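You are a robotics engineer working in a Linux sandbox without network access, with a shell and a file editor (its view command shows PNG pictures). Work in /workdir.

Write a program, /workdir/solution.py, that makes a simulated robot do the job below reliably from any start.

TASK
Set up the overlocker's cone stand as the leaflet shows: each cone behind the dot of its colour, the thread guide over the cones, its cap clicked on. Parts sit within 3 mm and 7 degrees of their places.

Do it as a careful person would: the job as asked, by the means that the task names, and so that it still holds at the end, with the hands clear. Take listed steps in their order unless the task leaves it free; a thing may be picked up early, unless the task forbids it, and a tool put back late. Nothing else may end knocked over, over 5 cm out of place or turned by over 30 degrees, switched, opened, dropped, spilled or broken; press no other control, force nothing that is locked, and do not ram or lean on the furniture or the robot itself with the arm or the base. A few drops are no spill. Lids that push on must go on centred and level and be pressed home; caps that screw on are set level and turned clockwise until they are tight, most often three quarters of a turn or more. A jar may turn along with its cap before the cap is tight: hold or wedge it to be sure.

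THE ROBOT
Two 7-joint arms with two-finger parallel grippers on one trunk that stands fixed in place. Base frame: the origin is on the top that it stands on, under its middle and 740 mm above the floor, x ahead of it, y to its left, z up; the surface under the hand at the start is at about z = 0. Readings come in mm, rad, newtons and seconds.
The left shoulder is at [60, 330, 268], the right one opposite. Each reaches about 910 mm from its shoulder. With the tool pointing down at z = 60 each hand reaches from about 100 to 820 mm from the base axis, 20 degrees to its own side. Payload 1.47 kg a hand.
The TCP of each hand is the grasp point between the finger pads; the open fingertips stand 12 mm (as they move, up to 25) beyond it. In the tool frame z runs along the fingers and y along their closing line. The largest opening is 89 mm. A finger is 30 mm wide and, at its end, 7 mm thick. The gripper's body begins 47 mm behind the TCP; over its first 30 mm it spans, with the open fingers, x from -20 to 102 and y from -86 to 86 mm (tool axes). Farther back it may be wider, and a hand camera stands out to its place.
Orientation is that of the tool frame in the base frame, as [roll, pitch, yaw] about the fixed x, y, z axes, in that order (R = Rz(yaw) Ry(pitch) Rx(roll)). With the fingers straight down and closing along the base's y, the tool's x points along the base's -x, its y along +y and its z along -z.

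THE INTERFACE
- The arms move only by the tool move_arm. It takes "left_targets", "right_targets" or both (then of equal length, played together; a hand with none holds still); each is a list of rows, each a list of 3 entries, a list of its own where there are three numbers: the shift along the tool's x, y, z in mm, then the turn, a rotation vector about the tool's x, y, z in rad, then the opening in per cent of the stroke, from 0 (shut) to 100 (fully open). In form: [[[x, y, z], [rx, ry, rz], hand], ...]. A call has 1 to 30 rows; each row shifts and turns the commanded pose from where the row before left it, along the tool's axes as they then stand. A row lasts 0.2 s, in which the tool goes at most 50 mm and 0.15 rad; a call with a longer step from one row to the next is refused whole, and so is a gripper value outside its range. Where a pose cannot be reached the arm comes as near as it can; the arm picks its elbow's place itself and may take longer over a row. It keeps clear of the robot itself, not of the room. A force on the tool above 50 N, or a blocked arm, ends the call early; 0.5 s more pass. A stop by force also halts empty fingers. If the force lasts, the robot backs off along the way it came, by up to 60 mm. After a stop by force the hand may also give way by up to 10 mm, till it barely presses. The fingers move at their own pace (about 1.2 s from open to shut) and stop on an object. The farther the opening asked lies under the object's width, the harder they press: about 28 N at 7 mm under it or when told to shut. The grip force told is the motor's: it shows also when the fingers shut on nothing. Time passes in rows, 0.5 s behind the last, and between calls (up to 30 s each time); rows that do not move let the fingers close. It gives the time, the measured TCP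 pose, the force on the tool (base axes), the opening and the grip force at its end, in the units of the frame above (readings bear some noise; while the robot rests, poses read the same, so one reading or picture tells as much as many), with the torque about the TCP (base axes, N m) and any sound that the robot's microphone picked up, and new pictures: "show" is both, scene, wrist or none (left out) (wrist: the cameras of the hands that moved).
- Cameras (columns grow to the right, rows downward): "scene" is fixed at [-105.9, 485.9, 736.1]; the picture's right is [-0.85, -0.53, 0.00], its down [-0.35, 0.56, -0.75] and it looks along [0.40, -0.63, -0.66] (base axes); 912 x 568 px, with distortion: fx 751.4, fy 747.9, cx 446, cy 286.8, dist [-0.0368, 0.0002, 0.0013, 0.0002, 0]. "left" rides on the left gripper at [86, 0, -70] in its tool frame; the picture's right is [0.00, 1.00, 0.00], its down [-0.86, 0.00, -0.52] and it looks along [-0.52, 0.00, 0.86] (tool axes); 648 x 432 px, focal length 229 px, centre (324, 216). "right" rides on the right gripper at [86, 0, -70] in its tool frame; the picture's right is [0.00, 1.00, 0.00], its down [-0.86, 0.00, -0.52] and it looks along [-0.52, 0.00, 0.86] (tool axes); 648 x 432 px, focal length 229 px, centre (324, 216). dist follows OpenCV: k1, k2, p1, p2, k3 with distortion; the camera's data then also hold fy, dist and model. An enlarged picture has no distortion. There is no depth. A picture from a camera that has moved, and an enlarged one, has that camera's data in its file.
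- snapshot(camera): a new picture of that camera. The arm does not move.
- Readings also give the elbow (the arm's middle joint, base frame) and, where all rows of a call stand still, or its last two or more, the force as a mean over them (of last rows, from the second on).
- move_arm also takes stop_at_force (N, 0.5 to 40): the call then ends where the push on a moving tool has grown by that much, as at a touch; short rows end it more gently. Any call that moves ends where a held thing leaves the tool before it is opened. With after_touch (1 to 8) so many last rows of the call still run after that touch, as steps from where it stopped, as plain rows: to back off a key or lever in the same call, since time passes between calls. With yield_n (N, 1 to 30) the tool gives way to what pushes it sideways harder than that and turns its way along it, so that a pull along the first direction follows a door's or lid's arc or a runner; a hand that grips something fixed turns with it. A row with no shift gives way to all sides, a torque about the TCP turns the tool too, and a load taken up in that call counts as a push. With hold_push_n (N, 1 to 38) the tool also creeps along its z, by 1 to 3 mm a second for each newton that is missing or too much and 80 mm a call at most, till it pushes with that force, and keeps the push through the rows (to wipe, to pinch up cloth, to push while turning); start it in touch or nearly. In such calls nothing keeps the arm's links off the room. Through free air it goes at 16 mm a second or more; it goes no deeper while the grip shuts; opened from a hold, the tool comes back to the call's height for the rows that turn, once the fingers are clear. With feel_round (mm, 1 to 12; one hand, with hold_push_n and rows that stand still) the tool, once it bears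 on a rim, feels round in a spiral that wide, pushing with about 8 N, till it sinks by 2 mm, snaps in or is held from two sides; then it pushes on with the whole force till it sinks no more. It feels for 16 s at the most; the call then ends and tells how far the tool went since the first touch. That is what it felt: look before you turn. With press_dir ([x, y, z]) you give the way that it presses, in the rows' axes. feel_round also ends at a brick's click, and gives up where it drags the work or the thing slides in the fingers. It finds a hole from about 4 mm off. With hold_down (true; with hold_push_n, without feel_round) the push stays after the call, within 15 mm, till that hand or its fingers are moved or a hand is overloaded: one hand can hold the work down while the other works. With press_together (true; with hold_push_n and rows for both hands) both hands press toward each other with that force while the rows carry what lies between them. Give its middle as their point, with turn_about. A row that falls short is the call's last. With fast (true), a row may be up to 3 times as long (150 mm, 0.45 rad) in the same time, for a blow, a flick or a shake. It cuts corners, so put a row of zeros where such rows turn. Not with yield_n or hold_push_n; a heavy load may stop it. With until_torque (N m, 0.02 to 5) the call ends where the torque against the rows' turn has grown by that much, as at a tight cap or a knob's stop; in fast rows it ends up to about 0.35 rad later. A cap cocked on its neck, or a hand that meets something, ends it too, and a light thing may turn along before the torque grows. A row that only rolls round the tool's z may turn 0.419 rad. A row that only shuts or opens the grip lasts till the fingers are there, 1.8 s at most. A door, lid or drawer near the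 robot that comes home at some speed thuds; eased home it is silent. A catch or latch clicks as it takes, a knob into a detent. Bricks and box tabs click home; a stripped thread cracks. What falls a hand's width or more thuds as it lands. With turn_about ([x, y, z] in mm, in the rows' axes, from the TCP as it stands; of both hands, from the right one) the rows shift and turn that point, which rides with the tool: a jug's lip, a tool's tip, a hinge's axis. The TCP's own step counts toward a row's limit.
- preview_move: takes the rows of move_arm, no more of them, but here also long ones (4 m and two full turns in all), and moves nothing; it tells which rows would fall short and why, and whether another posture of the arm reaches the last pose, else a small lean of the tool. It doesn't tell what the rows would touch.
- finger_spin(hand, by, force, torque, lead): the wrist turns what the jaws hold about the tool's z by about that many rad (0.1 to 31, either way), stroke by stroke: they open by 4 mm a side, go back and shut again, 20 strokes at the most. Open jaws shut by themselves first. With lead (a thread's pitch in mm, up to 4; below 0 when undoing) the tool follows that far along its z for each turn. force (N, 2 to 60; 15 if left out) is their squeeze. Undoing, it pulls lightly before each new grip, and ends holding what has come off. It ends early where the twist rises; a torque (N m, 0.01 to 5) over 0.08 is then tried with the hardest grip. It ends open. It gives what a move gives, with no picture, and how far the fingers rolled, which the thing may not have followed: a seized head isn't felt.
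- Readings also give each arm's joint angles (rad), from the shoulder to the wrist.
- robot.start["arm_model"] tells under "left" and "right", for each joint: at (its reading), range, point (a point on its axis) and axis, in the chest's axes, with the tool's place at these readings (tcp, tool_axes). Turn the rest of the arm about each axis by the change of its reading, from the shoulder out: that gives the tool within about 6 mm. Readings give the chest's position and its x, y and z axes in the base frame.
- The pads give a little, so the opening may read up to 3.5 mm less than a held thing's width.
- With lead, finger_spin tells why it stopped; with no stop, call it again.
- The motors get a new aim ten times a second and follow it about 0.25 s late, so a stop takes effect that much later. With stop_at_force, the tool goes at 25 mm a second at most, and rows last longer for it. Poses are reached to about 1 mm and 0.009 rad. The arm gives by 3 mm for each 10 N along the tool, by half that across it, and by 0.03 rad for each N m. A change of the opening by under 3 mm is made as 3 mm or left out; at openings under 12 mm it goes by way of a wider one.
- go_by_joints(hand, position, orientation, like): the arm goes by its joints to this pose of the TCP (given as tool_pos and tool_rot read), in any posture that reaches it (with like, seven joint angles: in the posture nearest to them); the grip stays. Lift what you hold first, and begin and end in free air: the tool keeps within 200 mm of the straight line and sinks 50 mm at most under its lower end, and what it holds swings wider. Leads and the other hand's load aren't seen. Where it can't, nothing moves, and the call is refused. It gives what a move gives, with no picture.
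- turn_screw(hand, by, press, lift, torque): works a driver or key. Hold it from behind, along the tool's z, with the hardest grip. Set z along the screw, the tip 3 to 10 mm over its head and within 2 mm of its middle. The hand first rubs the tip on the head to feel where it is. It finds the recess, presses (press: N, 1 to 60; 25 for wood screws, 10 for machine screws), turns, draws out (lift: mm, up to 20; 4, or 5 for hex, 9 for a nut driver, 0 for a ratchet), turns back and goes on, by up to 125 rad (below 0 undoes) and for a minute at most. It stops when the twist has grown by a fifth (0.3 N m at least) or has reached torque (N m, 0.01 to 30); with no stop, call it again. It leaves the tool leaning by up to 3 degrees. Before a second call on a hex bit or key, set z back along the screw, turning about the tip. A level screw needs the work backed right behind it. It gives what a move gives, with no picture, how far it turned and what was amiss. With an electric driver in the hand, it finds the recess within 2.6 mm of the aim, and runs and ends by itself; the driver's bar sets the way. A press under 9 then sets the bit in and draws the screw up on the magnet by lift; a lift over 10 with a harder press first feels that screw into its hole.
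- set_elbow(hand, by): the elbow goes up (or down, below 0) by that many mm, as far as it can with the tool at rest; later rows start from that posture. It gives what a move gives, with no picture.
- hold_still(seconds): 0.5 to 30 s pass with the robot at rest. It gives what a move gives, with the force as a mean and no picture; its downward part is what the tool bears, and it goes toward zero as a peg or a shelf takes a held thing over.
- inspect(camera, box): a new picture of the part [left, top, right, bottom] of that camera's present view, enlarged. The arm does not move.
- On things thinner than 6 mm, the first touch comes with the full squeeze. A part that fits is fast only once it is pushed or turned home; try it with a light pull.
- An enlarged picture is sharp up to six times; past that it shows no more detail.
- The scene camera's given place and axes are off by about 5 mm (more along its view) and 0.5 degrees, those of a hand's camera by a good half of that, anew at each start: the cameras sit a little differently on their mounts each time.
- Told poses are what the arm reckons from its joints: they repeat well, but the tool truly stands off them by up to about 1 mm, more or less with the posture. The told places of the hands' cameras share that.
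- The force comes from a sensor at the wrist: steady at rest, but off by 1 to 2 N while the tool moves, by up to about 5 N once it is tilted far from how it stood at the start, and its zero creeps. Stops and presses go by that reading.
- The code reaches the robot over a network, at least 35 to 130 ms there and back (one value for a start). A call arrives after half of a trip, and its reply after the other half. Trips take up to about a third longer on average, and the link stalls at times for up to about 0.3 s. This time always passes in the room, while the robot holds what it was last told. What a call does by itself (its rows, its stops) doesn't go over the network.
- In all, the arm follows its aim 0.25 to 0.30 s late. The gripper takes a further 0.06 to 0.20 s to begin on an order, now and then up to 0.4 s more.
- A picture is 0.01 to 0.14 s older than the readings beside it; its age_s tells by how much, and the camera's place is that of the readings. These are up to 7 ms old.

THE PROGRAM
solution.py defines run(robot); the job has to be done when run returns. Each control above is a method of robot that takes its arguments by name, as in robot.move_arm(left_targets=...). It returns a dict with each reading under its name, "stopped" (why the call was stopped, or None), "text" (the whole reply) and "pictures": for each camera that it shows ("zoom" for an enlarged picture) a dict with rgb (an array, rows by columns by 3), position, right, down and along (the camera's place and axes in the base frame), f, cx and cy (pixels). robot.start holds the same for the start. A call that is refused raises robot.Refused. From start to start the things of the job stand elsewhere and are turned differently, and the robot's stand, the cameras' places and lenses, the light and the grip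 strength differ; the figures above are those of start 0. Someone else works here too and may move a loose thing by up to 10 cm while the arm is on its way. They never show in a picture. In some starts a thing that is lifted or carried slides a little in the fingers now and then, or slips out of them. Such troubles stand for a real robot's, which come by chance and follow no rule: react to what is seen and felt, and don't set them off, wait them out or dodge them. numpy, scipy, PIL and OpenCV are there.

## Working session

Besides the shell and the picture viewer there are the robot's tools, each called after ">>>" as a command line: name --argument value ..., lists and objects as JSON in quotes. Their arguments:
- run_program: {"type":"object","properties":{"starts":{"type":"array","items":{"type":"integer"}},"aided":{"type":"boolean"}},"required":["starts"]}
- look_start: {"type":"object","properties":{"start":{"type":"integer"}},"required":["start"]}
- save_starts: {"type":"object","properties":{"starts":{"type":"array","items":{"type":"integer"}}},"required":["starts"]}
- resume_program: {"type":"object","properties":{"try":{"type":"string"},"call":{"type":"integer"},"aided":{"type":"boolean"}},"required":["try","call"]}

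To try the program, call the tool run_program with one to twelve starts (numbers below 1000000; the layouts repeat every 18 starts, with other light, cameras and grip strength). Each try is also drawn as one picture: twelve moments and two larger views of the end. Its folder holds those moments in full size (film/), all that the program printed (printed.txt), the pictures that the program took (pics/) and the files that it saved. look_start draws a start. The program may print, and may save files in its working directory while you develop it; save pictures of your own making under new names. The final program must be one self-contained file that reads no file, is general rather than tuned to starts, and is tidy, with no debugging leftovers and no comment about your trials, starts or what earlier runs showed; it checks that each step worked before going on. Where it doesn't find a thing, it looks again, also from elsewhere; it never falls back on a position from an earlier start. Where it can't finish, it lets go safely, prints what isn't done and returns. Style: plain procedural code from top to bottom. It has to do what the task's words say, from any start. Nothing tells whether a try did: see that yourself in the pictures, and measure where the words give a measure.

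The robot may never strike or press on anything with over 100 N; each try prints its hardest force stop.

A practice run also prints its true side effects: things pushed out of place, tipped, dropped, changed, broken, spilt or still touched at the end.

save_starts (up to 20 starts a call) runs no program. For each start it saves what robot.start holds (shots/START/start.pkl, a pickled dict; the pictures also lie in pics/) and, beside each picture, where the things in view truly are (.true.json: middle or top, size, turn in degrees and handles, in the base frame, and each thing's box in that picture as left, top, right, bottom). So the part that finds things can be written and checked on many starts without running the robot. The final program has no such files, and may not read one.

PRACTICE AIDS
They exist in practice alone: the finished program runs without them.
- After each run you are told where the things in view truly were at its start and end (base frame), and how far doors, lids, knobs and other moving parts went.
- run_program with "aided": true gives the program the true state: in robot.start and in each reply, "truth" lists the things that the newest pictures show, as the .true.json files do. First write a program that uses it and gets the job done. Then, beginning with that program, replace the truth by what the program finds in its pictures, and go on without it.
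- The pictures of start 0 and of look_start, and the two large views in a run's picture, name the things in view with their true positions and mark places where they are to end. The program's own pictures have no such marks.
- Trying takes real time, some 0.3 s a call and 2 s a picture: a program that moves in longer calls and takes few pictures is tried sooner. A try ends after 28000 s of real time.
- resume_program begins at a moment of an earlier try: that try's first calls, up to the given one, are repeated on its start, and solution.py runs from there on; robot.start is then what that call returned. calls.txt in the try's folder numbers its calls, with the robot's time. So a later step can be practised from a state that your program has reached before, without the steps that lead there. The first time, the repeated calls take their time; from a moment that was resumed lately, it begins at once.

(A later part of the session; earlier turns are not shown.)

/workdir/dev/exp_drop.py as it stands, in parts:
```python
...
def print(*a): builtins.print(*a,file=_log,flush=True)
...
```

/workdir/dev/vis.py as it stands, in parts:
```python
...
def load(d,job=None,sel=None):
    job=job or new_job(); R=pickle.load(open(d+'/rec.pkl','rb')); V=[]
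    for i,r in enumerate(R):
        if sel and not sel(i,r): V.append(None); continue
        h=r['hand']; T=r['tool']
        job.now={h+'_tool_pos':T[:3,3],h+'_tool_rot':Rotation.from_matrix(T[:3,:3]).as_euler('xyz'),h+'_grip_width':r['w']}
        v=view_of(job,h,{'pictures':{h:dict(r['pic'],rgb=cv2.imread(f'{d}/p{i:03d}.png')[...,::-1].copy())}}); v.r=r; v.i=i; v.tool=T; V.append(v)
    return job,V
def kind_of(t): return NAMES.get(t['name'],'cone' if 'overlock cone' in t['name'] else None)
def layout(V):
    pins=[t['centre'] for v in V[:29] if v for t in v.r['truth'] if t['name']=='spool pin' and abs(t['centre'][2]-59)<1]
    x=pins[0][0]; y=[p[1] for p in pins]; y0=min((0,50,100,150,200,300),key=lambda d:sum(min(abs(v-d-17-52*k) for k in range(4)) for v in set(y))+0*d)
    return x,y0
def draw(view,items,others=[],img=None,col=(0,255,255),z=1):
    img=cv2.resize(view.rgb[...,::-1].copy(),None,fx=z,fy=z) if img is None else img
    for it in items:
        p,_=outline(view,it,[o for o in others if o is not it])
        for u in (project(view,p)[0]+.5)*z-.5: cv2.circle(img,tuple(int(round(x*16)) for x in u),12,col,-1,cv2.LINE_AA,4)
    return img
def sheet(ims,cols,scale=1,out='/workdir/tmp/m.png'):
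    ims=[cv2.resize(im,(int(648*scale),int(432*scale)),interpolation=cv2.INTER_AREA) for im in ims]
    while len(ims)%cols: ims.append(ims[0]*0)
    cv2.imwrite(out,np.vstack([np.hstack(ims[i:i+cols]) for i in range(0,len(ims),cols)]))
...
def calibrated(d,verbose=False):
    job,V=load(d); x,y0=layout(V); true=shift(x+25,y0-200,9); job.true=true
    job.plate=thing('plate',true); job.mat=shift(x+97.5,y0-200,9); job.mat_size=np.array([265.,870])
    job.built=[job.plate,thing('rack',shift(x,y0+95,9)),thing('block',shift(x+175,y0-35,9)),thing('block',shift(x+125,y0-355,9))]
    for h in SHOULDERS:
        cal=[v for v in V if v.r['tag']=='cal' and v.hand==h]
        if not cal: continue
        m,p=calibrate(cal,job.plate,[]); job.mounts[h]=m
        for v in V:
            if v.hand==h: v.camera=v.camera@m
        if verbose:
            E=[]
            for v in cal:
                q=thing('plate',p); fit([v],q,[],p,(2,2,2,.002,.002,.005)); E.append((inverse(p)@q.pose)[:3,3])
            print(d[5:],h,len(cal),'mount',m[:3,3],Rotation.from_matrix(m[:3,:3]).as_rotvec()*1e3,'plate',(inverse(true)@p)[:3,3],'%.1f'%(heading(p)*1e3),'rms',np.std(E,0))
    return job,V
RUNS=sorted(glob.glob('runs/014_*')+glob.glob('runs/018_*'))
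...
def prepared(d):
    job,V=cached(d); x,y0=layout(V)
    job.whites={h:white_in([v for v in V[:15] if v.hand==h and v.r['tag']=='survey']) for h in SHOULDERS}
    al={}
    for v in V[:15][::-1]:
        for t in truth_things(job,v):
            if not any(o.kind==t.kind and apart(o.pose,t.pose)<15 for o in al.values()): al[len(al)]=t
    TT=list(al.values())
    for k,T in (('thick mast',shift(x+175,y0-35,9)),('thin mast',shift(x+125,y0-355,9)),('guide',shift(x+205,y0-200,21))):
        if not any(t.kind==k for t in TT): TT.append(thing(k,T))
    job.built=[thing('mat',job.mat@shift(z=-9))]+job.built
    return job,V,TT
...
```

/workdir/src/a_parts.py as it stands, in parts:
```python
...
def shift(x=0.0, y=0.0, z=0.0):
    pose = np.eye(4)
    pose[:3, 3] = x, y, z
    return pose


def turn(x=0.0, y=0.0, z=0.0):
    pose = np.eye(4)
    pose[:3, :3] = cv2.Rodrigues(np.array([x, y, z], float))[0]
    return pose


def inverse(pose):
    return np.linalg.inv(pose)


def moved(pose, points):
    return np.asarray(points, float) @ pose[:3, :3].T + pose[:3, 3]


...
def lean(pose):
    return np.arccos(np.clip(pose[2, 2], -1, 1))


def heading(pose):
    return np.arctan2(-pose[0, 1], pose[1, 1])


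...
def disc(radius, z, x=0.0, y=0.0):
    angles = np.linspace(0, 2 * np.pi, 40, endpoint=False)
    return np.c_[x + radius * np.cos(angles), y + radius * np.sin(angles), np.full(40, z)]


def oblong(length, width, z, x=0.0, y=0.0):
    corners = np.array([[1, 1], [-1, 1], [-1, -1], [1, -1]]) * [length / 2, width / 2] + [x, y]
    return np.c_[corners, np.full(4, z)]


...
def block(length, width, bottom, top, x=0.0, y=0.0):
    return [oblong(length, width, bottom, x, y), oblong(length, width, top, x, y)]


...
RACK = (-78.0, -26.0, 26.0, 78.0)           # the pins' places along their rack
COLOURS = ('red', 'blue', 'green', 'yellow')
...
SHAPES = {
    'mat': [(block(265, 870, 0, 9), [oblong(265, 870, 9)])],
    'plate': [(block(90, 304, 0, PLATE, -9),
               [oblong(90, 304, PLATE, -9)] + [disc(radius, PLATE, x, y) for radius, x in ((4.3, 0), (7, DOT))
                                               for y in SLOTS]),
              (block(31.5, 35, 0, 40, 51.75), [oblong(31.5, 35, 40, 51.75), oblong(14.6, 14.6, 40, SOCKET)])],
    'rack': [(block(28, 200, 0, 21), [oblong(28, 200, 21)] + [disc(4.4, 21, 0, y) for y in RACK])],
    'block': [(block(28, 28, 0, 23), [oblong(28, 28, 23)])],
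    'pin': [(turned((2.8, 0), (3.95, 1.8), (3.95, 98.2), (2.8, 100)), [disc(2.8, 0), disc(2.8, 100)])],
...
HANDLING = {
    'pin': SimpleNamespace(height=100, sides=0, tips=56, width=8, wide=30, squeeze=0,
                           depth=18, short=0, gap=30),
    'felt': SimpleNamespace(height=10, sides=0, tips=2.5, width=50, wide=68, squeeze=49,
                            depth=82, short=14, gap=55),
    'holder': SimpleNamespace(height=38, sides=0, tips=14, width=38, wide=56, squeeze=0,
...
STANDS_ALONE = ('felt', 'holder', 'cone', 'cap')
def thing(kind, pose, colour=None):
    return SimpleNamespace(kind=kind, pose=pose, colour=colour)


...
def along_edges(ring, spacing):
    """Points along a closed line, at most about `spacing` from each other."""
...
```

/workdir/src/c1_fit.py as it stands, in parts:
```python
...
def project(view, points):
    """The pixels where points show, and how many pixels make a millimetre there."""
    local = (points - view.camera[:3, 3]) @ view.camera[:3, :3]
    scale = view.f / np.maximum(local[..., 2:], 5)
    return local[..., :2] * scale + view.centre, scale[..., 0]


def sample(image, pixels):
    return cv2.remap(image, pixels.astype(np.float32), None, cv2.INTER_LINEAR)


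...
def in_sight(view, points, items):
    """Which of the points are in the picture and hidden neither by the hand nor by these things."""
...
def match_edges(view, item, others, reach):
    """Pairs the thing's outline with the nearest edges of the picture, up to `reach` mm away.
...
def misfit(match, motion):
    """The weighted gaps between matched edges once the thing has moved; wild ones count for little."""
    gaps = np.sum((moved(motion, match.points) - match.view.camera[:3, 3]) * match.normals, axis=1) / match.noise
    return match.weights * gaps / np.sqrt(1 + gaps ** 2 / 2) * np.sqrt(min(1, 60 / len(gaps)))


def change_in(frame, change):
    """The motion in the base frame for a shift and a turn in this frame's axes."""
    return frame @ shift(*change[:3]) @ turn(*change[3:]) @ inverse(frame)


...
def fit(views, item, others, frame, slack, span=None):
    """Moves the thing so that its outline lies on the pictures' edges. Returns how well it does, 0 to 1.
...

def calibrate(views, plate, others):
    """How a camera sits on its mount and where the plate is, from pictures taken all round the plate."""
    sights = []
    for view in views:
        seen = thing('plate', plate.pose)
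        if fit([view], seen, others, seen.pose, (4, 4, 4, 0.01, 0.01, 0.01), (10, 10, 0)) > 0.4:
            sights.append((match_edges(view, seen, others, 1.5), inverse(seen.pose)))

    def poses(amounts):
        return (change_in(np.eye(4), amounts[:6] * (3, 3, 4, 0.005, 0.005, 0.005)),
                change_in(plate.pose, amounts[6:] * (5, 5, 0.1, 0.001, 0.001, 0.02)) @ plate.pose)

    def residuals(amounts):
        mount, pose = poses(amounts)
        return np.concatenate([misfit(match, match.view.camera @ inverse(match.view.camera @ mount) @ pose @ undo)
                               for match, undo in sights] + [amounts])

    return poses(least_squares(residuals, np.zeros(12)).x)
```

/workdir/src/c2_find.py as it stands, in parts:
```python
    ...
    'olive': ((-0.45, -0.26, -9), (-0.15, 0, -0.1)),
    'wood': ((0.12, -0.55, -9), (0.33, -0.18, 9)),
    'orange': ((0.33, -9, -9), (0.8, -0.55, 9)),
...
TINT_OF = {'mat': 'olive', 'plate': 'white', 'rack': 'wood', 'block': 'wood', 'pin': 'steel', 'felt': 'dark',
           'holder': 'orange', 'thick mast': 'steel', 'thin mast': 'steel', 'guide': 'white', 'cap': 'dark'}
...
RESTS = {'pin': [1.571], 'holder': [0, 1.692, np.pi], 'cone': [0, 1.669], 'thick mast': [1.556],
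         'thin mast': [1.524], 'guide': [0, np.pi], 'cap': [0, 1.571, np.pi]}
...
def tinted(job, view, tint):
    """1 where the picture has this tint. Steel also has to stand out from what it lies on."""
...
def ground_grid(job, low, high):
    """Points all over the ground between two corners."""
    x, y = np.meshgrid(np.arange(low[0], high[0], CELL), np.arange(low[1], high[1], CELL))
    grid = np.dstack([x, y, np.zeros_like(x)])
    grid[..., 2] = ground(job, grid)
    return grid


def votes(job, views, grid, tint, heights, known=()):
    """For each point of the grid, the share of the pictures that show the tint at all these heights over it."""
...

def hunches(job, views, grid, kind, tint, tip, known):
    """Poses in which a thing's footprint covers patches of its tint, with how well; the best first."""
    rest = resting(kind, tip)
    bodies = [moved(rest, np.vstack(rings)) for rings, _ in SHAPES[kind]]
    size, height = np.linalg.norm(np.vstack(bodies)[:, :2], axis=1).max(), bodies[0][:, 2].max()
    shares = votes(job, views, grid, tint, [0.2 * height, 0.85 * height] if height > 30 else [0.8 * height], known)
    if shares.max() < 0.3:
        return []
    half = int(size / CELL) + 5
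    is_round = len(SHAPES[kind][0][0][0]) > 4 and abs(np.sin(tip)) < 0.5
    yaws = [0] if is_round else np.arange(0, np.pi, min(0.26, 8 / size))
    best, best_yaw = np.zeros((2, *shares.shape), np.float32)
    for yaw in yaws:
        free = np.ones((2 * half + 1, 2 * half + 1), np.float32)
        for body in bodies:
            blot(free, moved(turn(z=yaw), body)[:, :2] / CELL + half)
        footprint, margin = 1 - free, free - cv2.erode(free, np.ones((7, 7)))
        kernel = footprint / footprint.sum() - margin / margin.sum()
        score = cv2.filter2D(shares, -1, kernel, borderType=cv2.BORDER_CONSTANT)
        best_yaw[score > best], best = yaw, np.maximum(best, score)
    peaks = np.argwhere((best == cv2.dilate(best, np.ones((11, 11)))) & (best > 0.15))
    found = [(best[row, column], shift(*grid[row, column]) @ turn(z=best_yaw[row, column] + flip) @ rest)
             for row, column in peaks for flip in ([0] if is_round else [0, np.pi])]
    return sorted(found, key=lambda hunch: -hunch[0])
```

View /workdir/tmp/m.png

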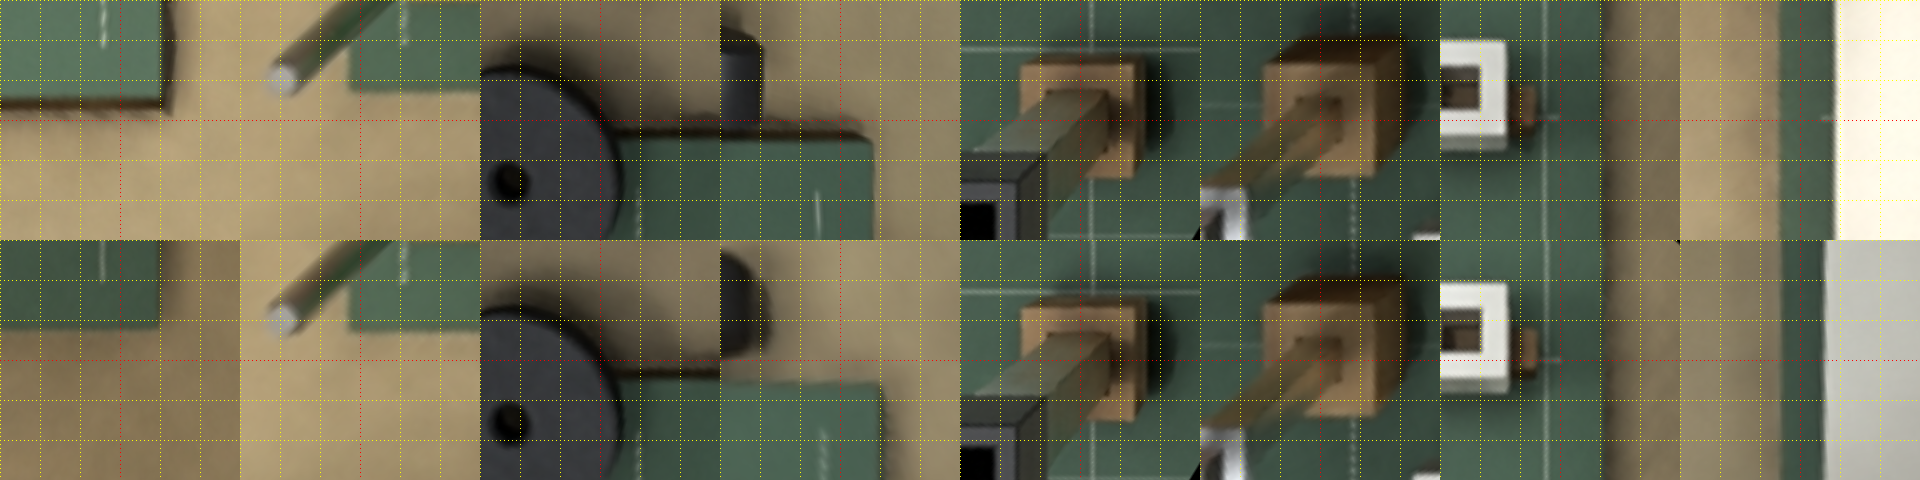

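```bash
cd /workdir && python3 - <<'E'
s=open('src/a_parts.py').read()
s=s.replace("[(block(265, 870, 0, 9), [oblong(265, 870, 9)])]","[(block(278, 858, 0, 9), [oblong(278, 858, 9)])]")
s=s.replace("(block(28, 200, 0, 21), [oblong(28, 200, 21)]","(block(30, 200, 0, 21), [oblong(30, 200, 21)]")
s=s.replace("[(block(28, 28, 0, 23), [oblong(28, 28, 23)])]","[(block(28, 28, 0, 24), [oblong(28, 28, 24)])]")
s=s.replace("""    return SimpleNamespace(kind=kind, pose=pose, colour=colour)
""","""    return SimpleNamespace(kind=kind, pose=pose, colour=colour, score=0.0)


def middle(item):
    \"\"\"The middle of a thing's main body.\"\"\"
    return moved(item.pose, np.vstack(SHAPES[item.kind][0][0]).mean(axis=0))
""")
open('src/a_parts.py','w').write(s)
s=open('src/c2_find.py').read()
s=s.replace("""    'wood': ((0.12""","""    'table': ((0.01, -0.35, -9), (0.2, -0.06, 9)),
    'wood': ((0.12""")
s=s.replace("""    if shares.max() < 0.3:
        return []
""","")
s=s.replace("""    peaks = np.argwhere((best == cv2.dilate(best, np.ones((11, 11)))) & (best > 0.15))
    found = [(best[row, column], shift(*grid[row, column]) @ turn(z=best_yaw[row, column] + flip) @ rest)
             for row, column in peaks for flip in ([0] if is_round else [0, np.pi])]
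    return sorted(found, key=lambda hunch: -hunch[0])
""","""    peaks = np.argwhere((best == cv2.dilate(best, np.ones((11, 11)))) & (best > 0.12))
    peaks = [tuple(peak) for peak in peaks if cv2.pointPolygonTest(job.table, grid[tuple(peak)][:2], False) > 0]
    return [shift(*grid[peak]) @ turn(z=best_yaw[peak] + flip) @ rest
            for peak in sorted(peaks, key=lambda peak: -best[peak])[:count] for flip in ([0] if is_round else [0, np.pi])]
""")
s=s.replace("def hunches(job, views, grid, kind, tint, tip, known):\n    \"\"\"Poses in which a thing's footprint covers patches of its tint, with how well; the best first.\"\"\"",
"def hunches(job, views, grid, kind, tint, tip, count):\n    \"\"\"The poses in which a thing's footprint best covers patches of its tint on the table.\"\"\"")
s=s.replace("    shares = votes(job, views, grid, tint, [0.2","    known = [item for item in job.things + job.built if item.kind in HANDLING or item.kind == 'rack']\n    shares = votes(job, views, grid, tint, [0.2")
s+='''

def homes(job, kind):
    """The holes that a pin or a mast can stand in."""
    if kind == 'pin':
        return [item.pose @ shift(0, y) for item in job.built if item.kind == 'rack' for y in RACK]
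    if 'mast' in kind:
        return [item.pose for item in job.built if item.kind == 'block']
    return []


def beside(job, item):
    """Everything that is known but this thing, and but the mat, which hides nothing."""
    return [other for other in job.things + job.built if other is not item and other.kind != 'mat']


def inner_points(item):
    corners = moved(item.pose, np.vstack([along_edges(ring, 20)[::1 + len(ring) // 10]
                                          for ring in SHAPES[item.kind][0][0]]))
    return np.vstack([middle(item) + share * (corners - middle(item)) for share in (0.5, 0.8)])


def best_views(job, views, item):
    """The few pictures that show a thing largest."""
    points = inner_points(item)
    merits = [in_sight(view, points, beside(job, item)).mean() * project(view, middle(item))[1] for view in views]
    return [views[index] for index in np.argsort(merits)[::-1][:4] if merits[index] > 0.3 * max(merits)]


def fill(job, views, item):
    """How much of a thing shows its tint, 0 to 1; 1 where the pictures show too little of it to tell."""
    points = inner_points(item)
    shown = [sample(tinted(job, view, item.colour or TINT_OF[item.kind]), project(view, points)[0][None])[0]
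             [in_sight(view, points, beside(job, item))] for view in views]
    shown = np.concatenate(shown + [[]])
    return shown.mean() if len(shown) > 0.6 * len(points) else 1.0


def settle(job, views, item, span, tilts=()):
    """Fits a loose thing at the height and lean that it is thought to have, and then free to leave them.

    `tilts` are other leans to start from. The thing is left as thought unless the pictures clearly differ.
    """
    others = beside(job, item)
    spin = 0.1 if len(SHAPES[item.kind][0][0][0]) == 4 or abs(item.pose[2, 2]) < 0.99 else 0.0
    item.score = fit(views, item, others, shift(*middle(item)), (3, 3, 0.4, 0.008, 0.008, spin), (span, span, 0))
    centre, start, to_beat = shift(*middle(item)), item.pose, item.score + 0.03
    for tilt in tilts:
        trial = thing(item.kind, change_in(centre, np.r_[0, 0, 0, tilt]) @ start)
        score = fit(views, trial, others, centre, (3, 3, 4, 0.15, 0.15, spin), (8, 8, 14 * (len(views) > 1)))
        if score > to_beat:
            item.pose, item.score, to_beat = trial.pose, score, score


def find(job, views, grid, kind, colour=None, wanted=1):
    """Up to `wanted` things of one kind that the pictures show and that are not known yet."""
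    poses = [pose for tip in RESTS.get(kind, [0])
             for pose in hunches(job, views, grid, kind, colour or TINT_OF[kind], tip, wanted + 2)]
    taken = job.refuted + [item for item in job.things + job.built if item.kind in HANDLING]
    trials = []
    for pose in homes(job, kind) + poses:
        item = thing(kind, pose, colour)
        item.views = best_views(job, views, item)
        settle(job, item.views, item, 12)
        trials.append(item)
    trials.sort(key=lambda item: -item.score)
    for item in trials[:2 * wanted + 2] if kind in HANDLING else []:
        is_disc = kind in STANDS_ALONE and abs(item.pose[2, 2]) > 0.9
        settle(job, item.views, item, 0.1, [(0, 0, 0)] + list(disc(0.35, 0)[::8] if is_disc else []))
    found = []
    for item in sorted(trials, key=lambda item: -item.score):
        item.fill = fill(job, item.views, item)
        is_new = all(np.linalg.norm(middle(item) - middle(other)) > (30 if other.kind == kind else 12)
                     for other in taken + found)
        if is_new: found.append(item)
    return found
'''
open('src/c2_find.py','w').write(s)
s=open('dev/vis.py').read()
s=s.replace("job.built=[thing('mat',job.mat@shift(z=-9))]+job.built","job.built=[thing('mat',job.mat@shift(3.3,0,-9))]+[thing(b.kind,b.pose) for b in job.built]; job.refuted=[]; job.table=table_in(job,[v for v in V[:15] if v.r['tag']=='survey'])")
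open('dev/vis.py','w').write(s)
E
cat > src/c3_look.py <<'E'


# ---------------------------------------------------------------- looking

REACH = (-150, -1000), (800, 1000)          # the corners of the area that is searched


def table_in(job, views):
    """The outline of the table top."""
    grid = ground_grid(job, *REACH)
    wood = votes(job, views, grid, 'table', [0]) + votes(job, views, grid, 'olive', [0]) > 0.6
    _, patches, sizes, _ = cv2.connectedComponentsWithStats(cv2.erode(wood.astype(np.uint8), np.ones((7, 7))))
    return cv2.convexHull(grid[patches == 1 + sizes[1:, cv2.CC_STAT_AREA].argmax()][:, :2].astype(np.float32))
E
cat > tmp/t11.py <<'E'
import sys; sys.path.insert(0,'/workdir/dev')
from vis import *
for d in RUNS[int(sys.argv[1])::2]:
    job,V,TT=prepared(d); W=[v for v in V[:29] if v.r['tag']!='survey2']; built=job.built; out=[d[-7:],str(job.table.min(0)[0].astype(int))+str(job.table.max(0)[0].astype(int))]; t0=time.time(); job.built=[]
    for kind,tint,n in [('mat',None,1),('plate',None,1),('rack',None,1),('block',None,2)]+[('cone',c,1) for c in COLOURS]+[('holder',None,4),('guide',None,1),('felt',None,4),('thick mast',None,1),('thin mast',None,1),('pin',None,4),('cap',None,1)]:
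        grid=ground_grid(job,*REACH); t1=time.time()
        F=find(job,W,grid,kind,tint,n)
        tr=[t for t in TT+built if t.kind==kind and t.colour==tint]
        s=[]
        for it in F[:n+1]:
            e,t=min([(np.linalg.norm(middle(it)-middle(t)),t) for t in tr],default=(999,None),key=lambda x:x[0])
            s.append('%d/%d:'%(it.score*100,it.fill*100)+('%d'%e+('~%d(%d)'%(np.degrees(lean(it.pose)),getattr(t,'tilt',0)) if lean(it.pose)>.05 or getattr(t,'tilt',0)>2 else '') if e<25 else 'X'))
        out.append((tint or kind)[:5]+' '+' '.join(s))
        (job.things if kind in HANDLING else job.built).extend(F[:n])
    print(' | '.join(out),'%.0fs'%(time.time()-t0),flush=True)
    pickle.dump([(t.kind,t.pose,t.colour) for t in job.things+job.built],open('tmp/found_'+d[5:]+'.pkl','wb'))
E
(python3 tmp/t11.py 0 & python3 tmp/t11.py 1; wait)
```

```text
Traceback (most recent call last):
  File "/workdir/tmp/t11.py", line 7, in <module>
    F=find(job,W,grid,kind,tint,n)
  File "c2_find", line 181, in find
  File "c2_find", line 143, in best_views
  File "c2_find", line 138, in inner_points
  File "/workdir/dev/vis.py", line 67, in middle
    def middle(it): return moved(it.pose,[0,0,HANDLING[it.kind].height/2])
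                                              ~~~~~~~~^^^^^^^^^
KeyError: 'mat'
Traceback (most recent call last):
  File "/workdir/tmp/t11.py", line 7, in <module>
    F=find(job,W,grid,kind,tint,n)
  File "c2_find", line 181, in find
  File "c2_find", line 143, in best_views
  File "c2_find", line 138, in inner_points
  File "/workdir/dev/vis.py", line 67, in middle
    def middle(it): return moved(it.pose,[0,0,HANDLING[it.kind].height/2])
                                              ~~~~~~~~^^^^^^^^^
KeyError: 'mat'
```

```bash
cd /workdir && sed -i '/^def middle(it)/d' dev/vis.py && export OMP_NUM_THREADS=1 OPENBLAS_NUM_THREADS=1 && (timeout 570 python3 tmp/t11.py 0 & timeout 570 python3 tmp/t11.py 1; wait)
```

```text
_start0 | [-117 -790][639 341] | mat 66/41:1 55/42:X | plate 53/95:1 15/59:X | rack 49/85:2 20/13:X | block 58/94:0 23/86:4 11/13:X | red 56/91:0 22/72:X | blue  | green  | yello  | holde 69/80:1 68/78:0 65/95:1 61/80:0 | guide 41/90:X 31/96:X | felt 66/99:2 66/99:2 40/94:2 25/87:X 18/57:X | thick 48/91:X 46/0:1 | thin  49/18:1 31/79:X | pin 56/11:1 46/5:1 45/4:0 42/5:1 30/10:X | cap 60/81:X 25/87:X 58s
start11 | [ -72 -496][750 689] | mat 62/43:1 52/43:X | plate 50/97:1 11/79:X | rack 50/72:1 20/14:X | block 59/87:0 33/94:3 11/53:X | red 58/91:1 29/86:X | blue 58/83:1 25/78:X | green 53/74:2 31/43:X | yello 44/66:0 24/63:X | holde 69/98:1 67/99:0 66/97:0 63/93:0 | guide 44/99:X 30/87:15 | felt 58/100:1 56/99:2 56/100:1 52/100:0 25/38:X | thick 47/77:X 43/72:X | thin  40/37:1 32/4:X | pin 62/8:2 49/11:2 46/33:3 45/24:2 45/79:X | cap 53/87:X 27/75:X 65s
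start14 | [ -63 -697][735 488] | mat 39/38:1 32/40:X | plate 30/96:1 10/62:X | rack 41/91:3 18/24:X | block 24/86:9 23/81:1 14/13:X | red 40/83:0 18/68:X | blue 38/79:8 24/67:X | green 50/90:1 23/79:X | yello 41/90:8 29/84:X | holde 52/74:0 49/71:0 45/64:1 40/78:16~152(0) | guide 32/76:X 30/73:X | felt 48/95:1 43/77:12 42/96:11~14(14) 40/84:2 24/51:X | thick 31/69:X 30/66:X | thin  34/84:X 27/23:13 | pin 42/93:X 40/10:0 37/5:9 36/22:0 32/2:9 | cap 39/73:X 20/86:X 67s
_start7 | [ -63 -796][732 392] | mat 51/42:6 49/49:X | plate 47/97:1 15/69:X | rack 45/88:2 18/28:X | block 57/94:1 26/88:1 17/13:X | red 55/90:1 24/69:X | blue 43/85:1 22/65:X | green 45/91:0 27/77:X | yello 48/83:1 26/70:X | holde 65/96:2 59/92:0 52/98:1 49/67:2 | guide 46/98:0 43/99:X | felt 58/97:1 57/98:3~12(13) 54/94:3 54/98:2~14(13) 17/26:X | thick 46/8:3 26/81:X | thin  42/29:0 21/67:X | pin 52/99:X 46/6:1 44/26:1 40/10:1 39/8:1 | cap 41/82:X 20/66:X 65s
start18 | [-114 -790][639 341] | mat 56/42:1 50/48:X | plate 47/97:1 14/66:X | rack 56/89:1 18/13:X | block 33/92:1 24/87:3 16/1:X | red 68/90:1 20/72:X | blue  | green  | yello  | holde 67/82:1 66/95:2 62/98:1 55/67:1 | guide 46/97:X 38/98:X | felt 62/97:1 62/98:1 49/72:0 35/100:X 17/71:X | thick 54/84:X 48/3:0 | thin  39/24:1 34/57:X | pin 53/7:0 51/19:0 49/15:1 47/35:X 46/12:1 | cap 60/84:X 23/98:X 57s
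start22 | [ -66 -793][735 392] | mat 56/43:1 51/46:X | plate 57/97:1 14/50:X | rack 64/90:1 19/12:X | block 31/91:2 24/84:7 14/11:X | red 66/91:0 25/73:X | blue 67/89:2 25/73:X | green 64/92:0 29/80:X | yello 62/85:0 33/70:X | holde 72/97:1 69/98:0 64/71:1 38/96:17~172(20) | guide 44/99:X 40/98:X | felt 66/99:1 65/98:1 64/98:1 60/99:0 33/53:X | thick 58/6:1 52/82:X | thin  39/26:0 37/0:X | pin 52/16:2 49/3:1 48/20:0 43/18:0 33/75:X | cap 62/93:X 16/81:X 64s
start23 | [ -69 -796][738 395] | mat 63/42:2 54/41:X | plate 54/96:1 15/80:X | rack 56/89:1 11/42:X | block 67/97:0 27/92:3 12/51:X | red 73/87:0 25/71:X | blue 66/86:0 25/73:X | green 61/93:2 32/80:X | yello 64/84:0 28/68:X | holde 70/99:0 66/99:1 66/80:0 61/85:1~22(24) | guide 50/90:X 45/98:X | felt 70/92:1 65/98:1 64/99:1 62/94:1 24/76:X | thick 58/95:X 57/6:0 | thin  54/24:0 30/55:X | pin 56/1:0 54/9:1 53/3:0 49/16:1 40/77:X | cap 58/88:X 28/90:X 63s
start24 | [-150 -598][738 626] | mat 53/37:1 50/38:X | plate 47/96:0 12/47:X | rack 43/86:1 15/14:X | block 22/86:4 18/86:6 17/4:X | red 35/91:6 22/82:X | blue 48/65:7 21/52:X | green 49/84:1 22/73:X | yello 38/82:9 24/79:X | holde 55/76:7 52/77:0 49/83:0 46/67:0 | guide 46/92:7~177(0) 21/47:X | felt 48/96:10 48/95:1~17(16) 39/99:5 34/94:1 19/27:X | thick 36/41:X 32/2:11 | thin  27/12:0 22/59:X | pin 54/100:X 50/4:4 45/6:4 44/100:X 42/7:1 | cap 48/71:X 30/94:X 61s
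start25 | [ -63 -790][735 389] | mat 59/43:1 50/40:X | plate 53/97:0 14/67:X | rack 62/92:0 19/28:X | block 28/88:1 18/78:7 14/4:X | red 69/90:1 23/71:X | blue 57/86:1 28/74:X | green 59/92:0 28/80:X | yello 51/85:0 32/69:X | holde 64/98:0 62/93:0 60/91:1 58/66:0 | guide 55/96:0 35/90:X | felt 66/96:2 65/99:2~11(13) 61/97:1 59/99:4~13(13) 17/93:X | thick 51/5:2 31/64:X | thin  34/26:1 25/91:X | pin 62/100:X 53/4:1 53/8:0 50/27:0 50/4:1 | cap 44/86:X 23/95:X 63s
start27 | [ -66 -796][738 395] | mat 45/39:1 41/39:X | plate 46/97:0 13/75:X | rack 60/91:0 18/27:X | block 57/93:1 23/83:3 20/17:X | red 62/90:0 23/70:X | blue 53/87:3 21/71:X | green 55/90:1 24/80:X | yello 51/84:0 24/69:X | holde 61/77:1 60/96:1 54/97:1 53/98:2 | guide 51/98:1 39/96:X | felt 55/94:1 43/93:1 40/98:3~20(18) 36/99:1 15/32:X | thick 47/15:1 24/60:X | thin  47/26:2 20/49:X | pin 54/9:0 51/6:0 47/25:0 45/5:0 39/99:X | cap 45/83:X 22/88:X 62s
start29 | [ -69 -493][798 692] | mat 61/42:2 53/43:X | plate 51/96:1 11/62:X | rack 51/71:1 20/37:X | block 57/88:1 30/90:4 16/42:X | red 55/91:1 27/85:X | blue 57/80:2 26/75:X | green 53/80:2 37/55:X | yello 52/66:1 25/64:X | holde 68/98:0 66/97:1 65/99:1 61/94:1 | guide 45/99:X 27/88:13~179(0) | felt 60/100:0 58/99:0 55/100:1 52/100:0 23/35:X | thick 52/77:X 49/11:0 | thin  40/29:0 28/0:X | pin 61/11:1 55/10:3 45/26:1 45/7:1 44/81:X | cap 53/87:X 20/44:X 62s
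start32 | [ -60 -700][738 488] | mat 59/38:2 48/40:X | plate 48/96:1 14/72:X | rack 49/88:1 20/28:X | block 53/94:2 30/86:3 17/3:X | red 56/89:0 21/71:X | blue 49/81:1 27/68:X | green 53/87:1 25/68:X | yello 64/92:1 29/82:X | holde 66/81:1 65/82:1 61/63:1 60/67:0 | guide 48/98:X 46/98:X | felt 69/97:2 64/97:1 55/97:2 52/100:3~14(14) 23/36:X | thick 48/17:2 47/69:X | thin  52/38:1 37/100:X | pin 56/19:2 49/2:2 48/4:5 38/4:2 32/75:X | cap 59/82:X 24/38:X 65s
```

```bash
cd /workdir && cat > tmp/t12.py <<'E'
import sys; sys.path.insert(0,'/workdir/dev')
from vis import *
ims=[]
for d in ('runs/014_start14','runs/018_start24'):
    job,V,TT=prepared(d); print(d,layout(V))
    for v in V[:29]:
        if v.r['tag']=='survey2': continue
        p=thing('plate',job.true); s=fit([v],p,[],p.pose,(3,3,.1,0,0,.005),(14,14,0)); print('  ',v.i,v.hand[0],'%.2f'%s,(p.pose-job.true)[:2,3].round(1),end='')
    print()
    F=[thing(*t) for t in pickle.load(open('tmp/found_'+d[5:]+'.pkl','rb'))]
    for i in (3,6,9): ims.append(draw(V[i],[t for t in F if t.kind!='mat'],F[:0]))
sheet(ims,3,1)
E
python3 tmp/t12.py
```

```text
runs/014_start14 (232.0, 100)
   0 r 0.59 [2.2 0.2]   3 r 0.52 [ 2.7 -0. ]   6 r 0.54 [2.5 1.3]   9 l 0.31 [2.6 6.4]   12 l 0.34 [ 6.9 14.3]   15 l 0.35 [-1.1  4.3]   16 l 0.30 [-2.1  5.8]   17 l 0.33 [-1.7  4.4]   18 l 0.53 [-1.1  4.5]   19 l 0.31 [-1.   4.9]   20 l 0.46 [-1.1  6.2]   21 l 0.26 [0.8 2.6]   22 r 0.48 [1.4 1.3]   23 r 0.47 [1.1 1.2]   24 r 0.46 [0.6 0.9]   25 r 0.53 [1.4 1.5]   26 r 0.49 [0.9 0.8]   27 r 0.54 [0.8 0.7]   28 r 0.49 [1.2 0.9]
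runs/018_start24 (232.0, 200)
   0 r 0.70 [4.1 0.6]   3 r 0.63 [3.6 0.5]   6 r 0.59 [1.9 1.1]   9 l 0.43 [ 1.9 -3.6]   12 l 0.48 [ 2.7 -9.5]   15 l 0.42 [ 2.9 -0.5]   16 l 0.44 [ 3.4 -1.3]   17 l 0.47 [3.4 2.6]   18 l 0.50 [ 3.5 -0.7]   19 l 0.42 [3.2 2.4]   20 l 0.48 [ 3.4 -1.3]   21 l 0.38 [3.6 0.5]   22 r 0.58 [0.9 1.1]   23 r 0.58 [0.5 0.5]   24 r 0.58 [0.5 0.1]   25 r 0.61 [0.5 0.5]   26 r 0.60 [0.5 0.3]   27 r 0.59 [0.3 0.7]   28 r 0.60 [0.4 0.4]
```

View /workdir/tmp/m.png

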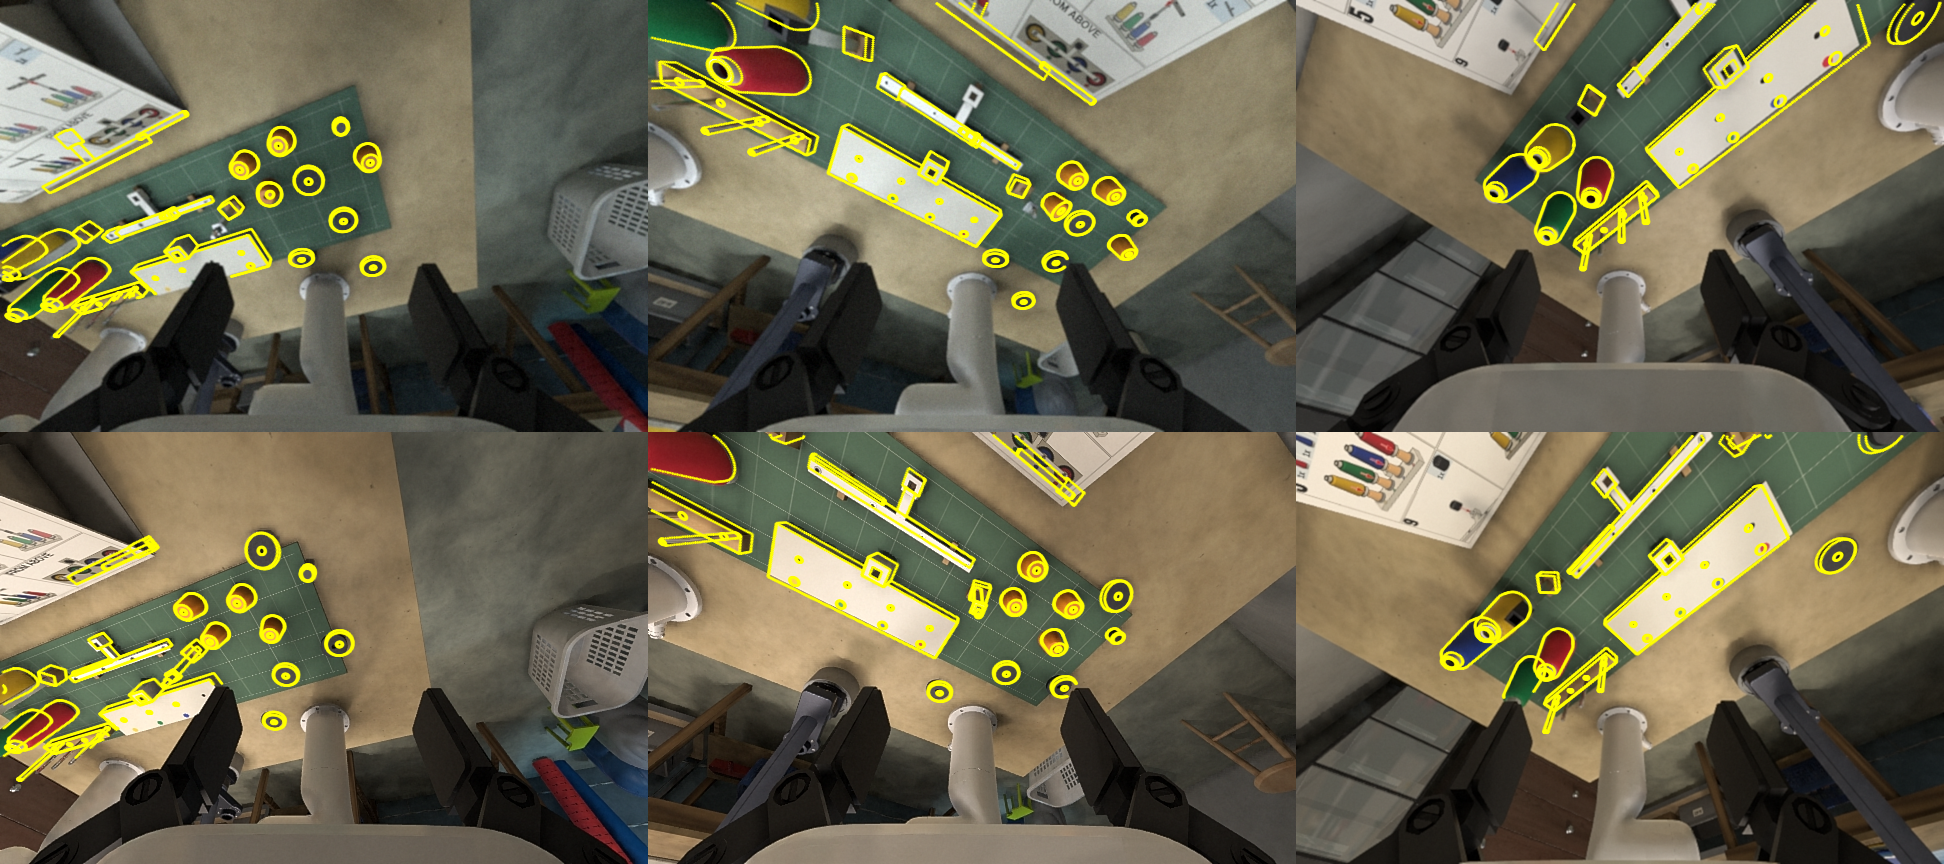

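```bash
cd /workdir && python3 - <<'E'
s=open('src/c1_fit.py').read()
a=s.index("def calibrate(")
s=s[:a]+'''def calibrate(job, hand, views):
    """Works out how a camera really sits on its mount, from its pictures of the plate from all round."""
    for span in (14, 4):
        sights = []
        for view in views:
            seen = thing('plate', job.plate.pose)
            if fit([view], seen, [], seen.pose, (5, 5, 8, 0.01, 0.01, 0.01), (span, span, span)) > 0.33:
                sights.append((match_edges(view, seen, [], 1.5), inverse(seen.pose)))

        def poses(amounts):
            return (change_in(np.eye(4), amounts[:6] * (4, 4, 8, 0.006, 0.006, 0.006)),
                    change_in(job.plate.pose, amounts[6:] * (8, 8, 0, 0, 0, 0.03)) @ job.plate.pose)

        def residuals(amounts):
            mount, pose = poses(amounts)
            return np.concatenate([misfit(match, match.view.camera @ inverse(match.view.camera @ mount) @ pose @ undo)
                                   for match, undo in sights] + [amounts])

        mount, job.plate.pose = poses(least_squares(residuals, np.zeros(12)).x)
        job.mounts[hand] = job.mounts[hand] @ mount
        for view in views:
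            view.camera = view.camera @ mount
'''
open('src/c1_fit.py','w').write(s)
s=open('dev/vis.py').read()
a=s.index("        cal=[v for v in V if v.r['tag']=='cal'"); b=s.index("    return job,V\nRUNS")
s=s[:a]+'''        cal=[v for v in V[:29] if v.r['tag'] in('cal','survey') and v.hand==h]
        calibrate(job,h,cal); m=job.mounts[h]; p=job.plate.pose
        for v in V:
            if v.hand==h and not any(v is c for c in cal): v.camera=v.camera@m
        if verbose:
            E=[]
            for v in cal:
                q=thing('plate',p); s=fit([v],q,[],p,(2,2,2,.002,.002,.005),(5,5,0)); E.append([*(inverse(p)@q.pose)[:3,3],s])
            print(d[5:],h,len(cal),'mount',m[:3,3],(Rotation.from_matrix(m[:3,:3]).as_rotvec()*1e3).round(1),'plate',(inverse(true)@p)[:2,3],'%.1f'%(heading(p)*1e3),'rms',np.std(E,0)[:3],'s %.2f'%np.min(E,0)[3],flush=True)
    job.plate.pose=true
'''+s[b:]
open('dev/vis.py','w').write(s)
E
cat > tmp/t2.py <<'E'
import sys; sys.path.insert(0,'/workdir/dev')
from vis import *
for d in RUNS[int(sys.argv[1])::2]:
    job,V=calibrated(d,True); pickle.dump(job,open('tmp/cal_'+d.split('/')[-1]+'.pkl','wb'))
E
export OMP_NUM_THREADS=1 OPENBLAS_NUM_THREADS=1; time (python3 tmp/t2.py 0 & python3 tmp/t2.py 1; wait) | sort
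```

```text
014_start0 left 9 mount [-1.79  0.22  2.09] [-6.4  3.9  0.6] plate [-0.69  1.13] -4.8 rms [0.31 0.26 0.49] s 0.50
014_start0 right 10 mount [-1.02  1.61  6.12] [-0.9 -0.3 -2.5] plate [0.88 1.31] 0.2 rms [0.38 0.22 0.51] s 0.60
014_start11 left 9 mount [ 4.5  -0.1  -1.85] [-1.9 -6.3  5.8] plate [-0.01 -1.11] -0.4 rms [0.32 0.27 0.44] s 0.52
014_start11 right 10 mount [ 1.96 -0.68  3.57] [-3.8 -3.5 -0.9] plate [ 1.04 -0.44] 2.0 rms [0.28 0.46 0.47] s 0.50
014_start14 left 9 mount [ -0.31   2.12 -11.83] [-5.5 -1.4  6.9] plate [-0.13  2.23] -5.0 rms [0.44 0.48 0.47] s 0.46
014_start14 right 10 mount [ 1.58 -1.85  2.42] [-3.9 -4.2 -2.5] plate [1.2  1.03] 1.6 rms [0.46 0.44 0.33] s 0.47
014_start7 left 9 mount [-2.49 -0.16 -2.31] [ 5.  -5.3  5.6] plate [0.21 0.5 ] -2.3 rms [0.58 0.4  0.56] s 0.46
014_start7 right 10 mount [-0.5  -1.63  1.94] [ 0.8 -0.7 -2. ] plate [0.86 0.39] 3.3 rms [0.39 0.6  0.34] s 0.45
018_start18 left 9 mount [ 3.84 -0.94  1.57] [ 0.7 -5.4  2.9] plate [0.32 1.72] -5.0 rms [0.42 0.54 0.39] s 0.47
018_start18 right 10 mount [-1.5  -0.66  3.36] [-0.7  5.3  0.2] plate [0.37 0.06] 2.8 rms [0.31 0.47 0.4 ] s 0.54
018_start22 left 9 mount [-0.58 -0.34  4.19] [ 7.7 -2.   0.5] plate [1.21 0.58] -2.2 rms [0.26 0.37 0.39] s 0.48
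018_start22 right 10 mount [ 1.51 -0.39  3.51] [-0.3  1.8  0. ] plate [0.59 0.37] 5.1 rms [0.46 0.52 0.35] s 0.55
018_start23 left 9 mount [-0.27  4.16  2.94] [-0.6 -2.4  1.4] plate [0.03 1.64] -4.4 rms [0.3  0.25 0.22] s 0.40
018_start23 right 10 mount [-1.09 -1.75  5.13] [-5.  -0.7 -4.7] plate [0.73 0.45] 3.6 rms [0.58 0.44 0.33] s 0.55
018_start24 left 9 mount [ 0.46 -5.04  3.25] [-1.5 -1.8  8.5] plate [2.15 0.27] -5.4 rms [0.34 0.36 0.45] s 0.46
018_start24 right 10 mount [-2.2   2.14 -0.17] [ 3.1 -0.1 -8.8] plate [0.55 0.4 ] 3.5 rms [0.34 0.49 0.32] s 0.58
018_start25 left 9 mount [ 1.7  -0.19 -3.17] [2.7 4.3 3. ] plate [-0.1 -0.3] -5.5 rms [0.34 0.42 0.35] s 0.39
018_start25 right 10 mount [-0.82 -0.45 -0.42] [-1.8 -3.2  0.6] plate [0.79 0.13] 3.1 rms [0.6  0.4  0.46] s 0.52
018_start27 left 9 mount [0.2  2.74 3.27] [-0.5  4.6 11. ] plate [ 1.8  -0.41] -5.5 rms [0.58 0.55 0.49] s 0.43
018_start27 right 10 mount [ 1.17 -0.01 -2.34] [-2.7 -7.6 -0.3] plate [ 0.82 -0.06] 3.8 rms [0.89 0.75 0.55] s 0.55
018_start29 left 9 mount [ 2.6  -1.73 -0.95] [-1.6 -1.3  1.5] plate [-0.75 -0.65] -0.6 rms [0.27 0.23 0.46] s 0.52
018_start29 right 10 mount [-3.25 -2.66 -4.86] [-1.8 -2.1 -2.3] plate [ 0.37 -0.45] 2.8 rms [0.18 0.53 0.34] s 0.50
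018_start32 left 9 mount [-0.42 -0.87  3.94] [-5.8  4.6  7.6] plate [ 0.53 -1.55] -3.2 rms [0.17 0.26 0.29] s 0.58
018_start32 right 10 mount [ 1.37  3.06 -0.56] [ 4.7 -1.3 -1.4] plate [1.79 0.62] 2.8 rms [0.26 0.53 0.3 ] s 0.53
real	0m44.702s
user	1m21.029s
sys	0m6.141s
```

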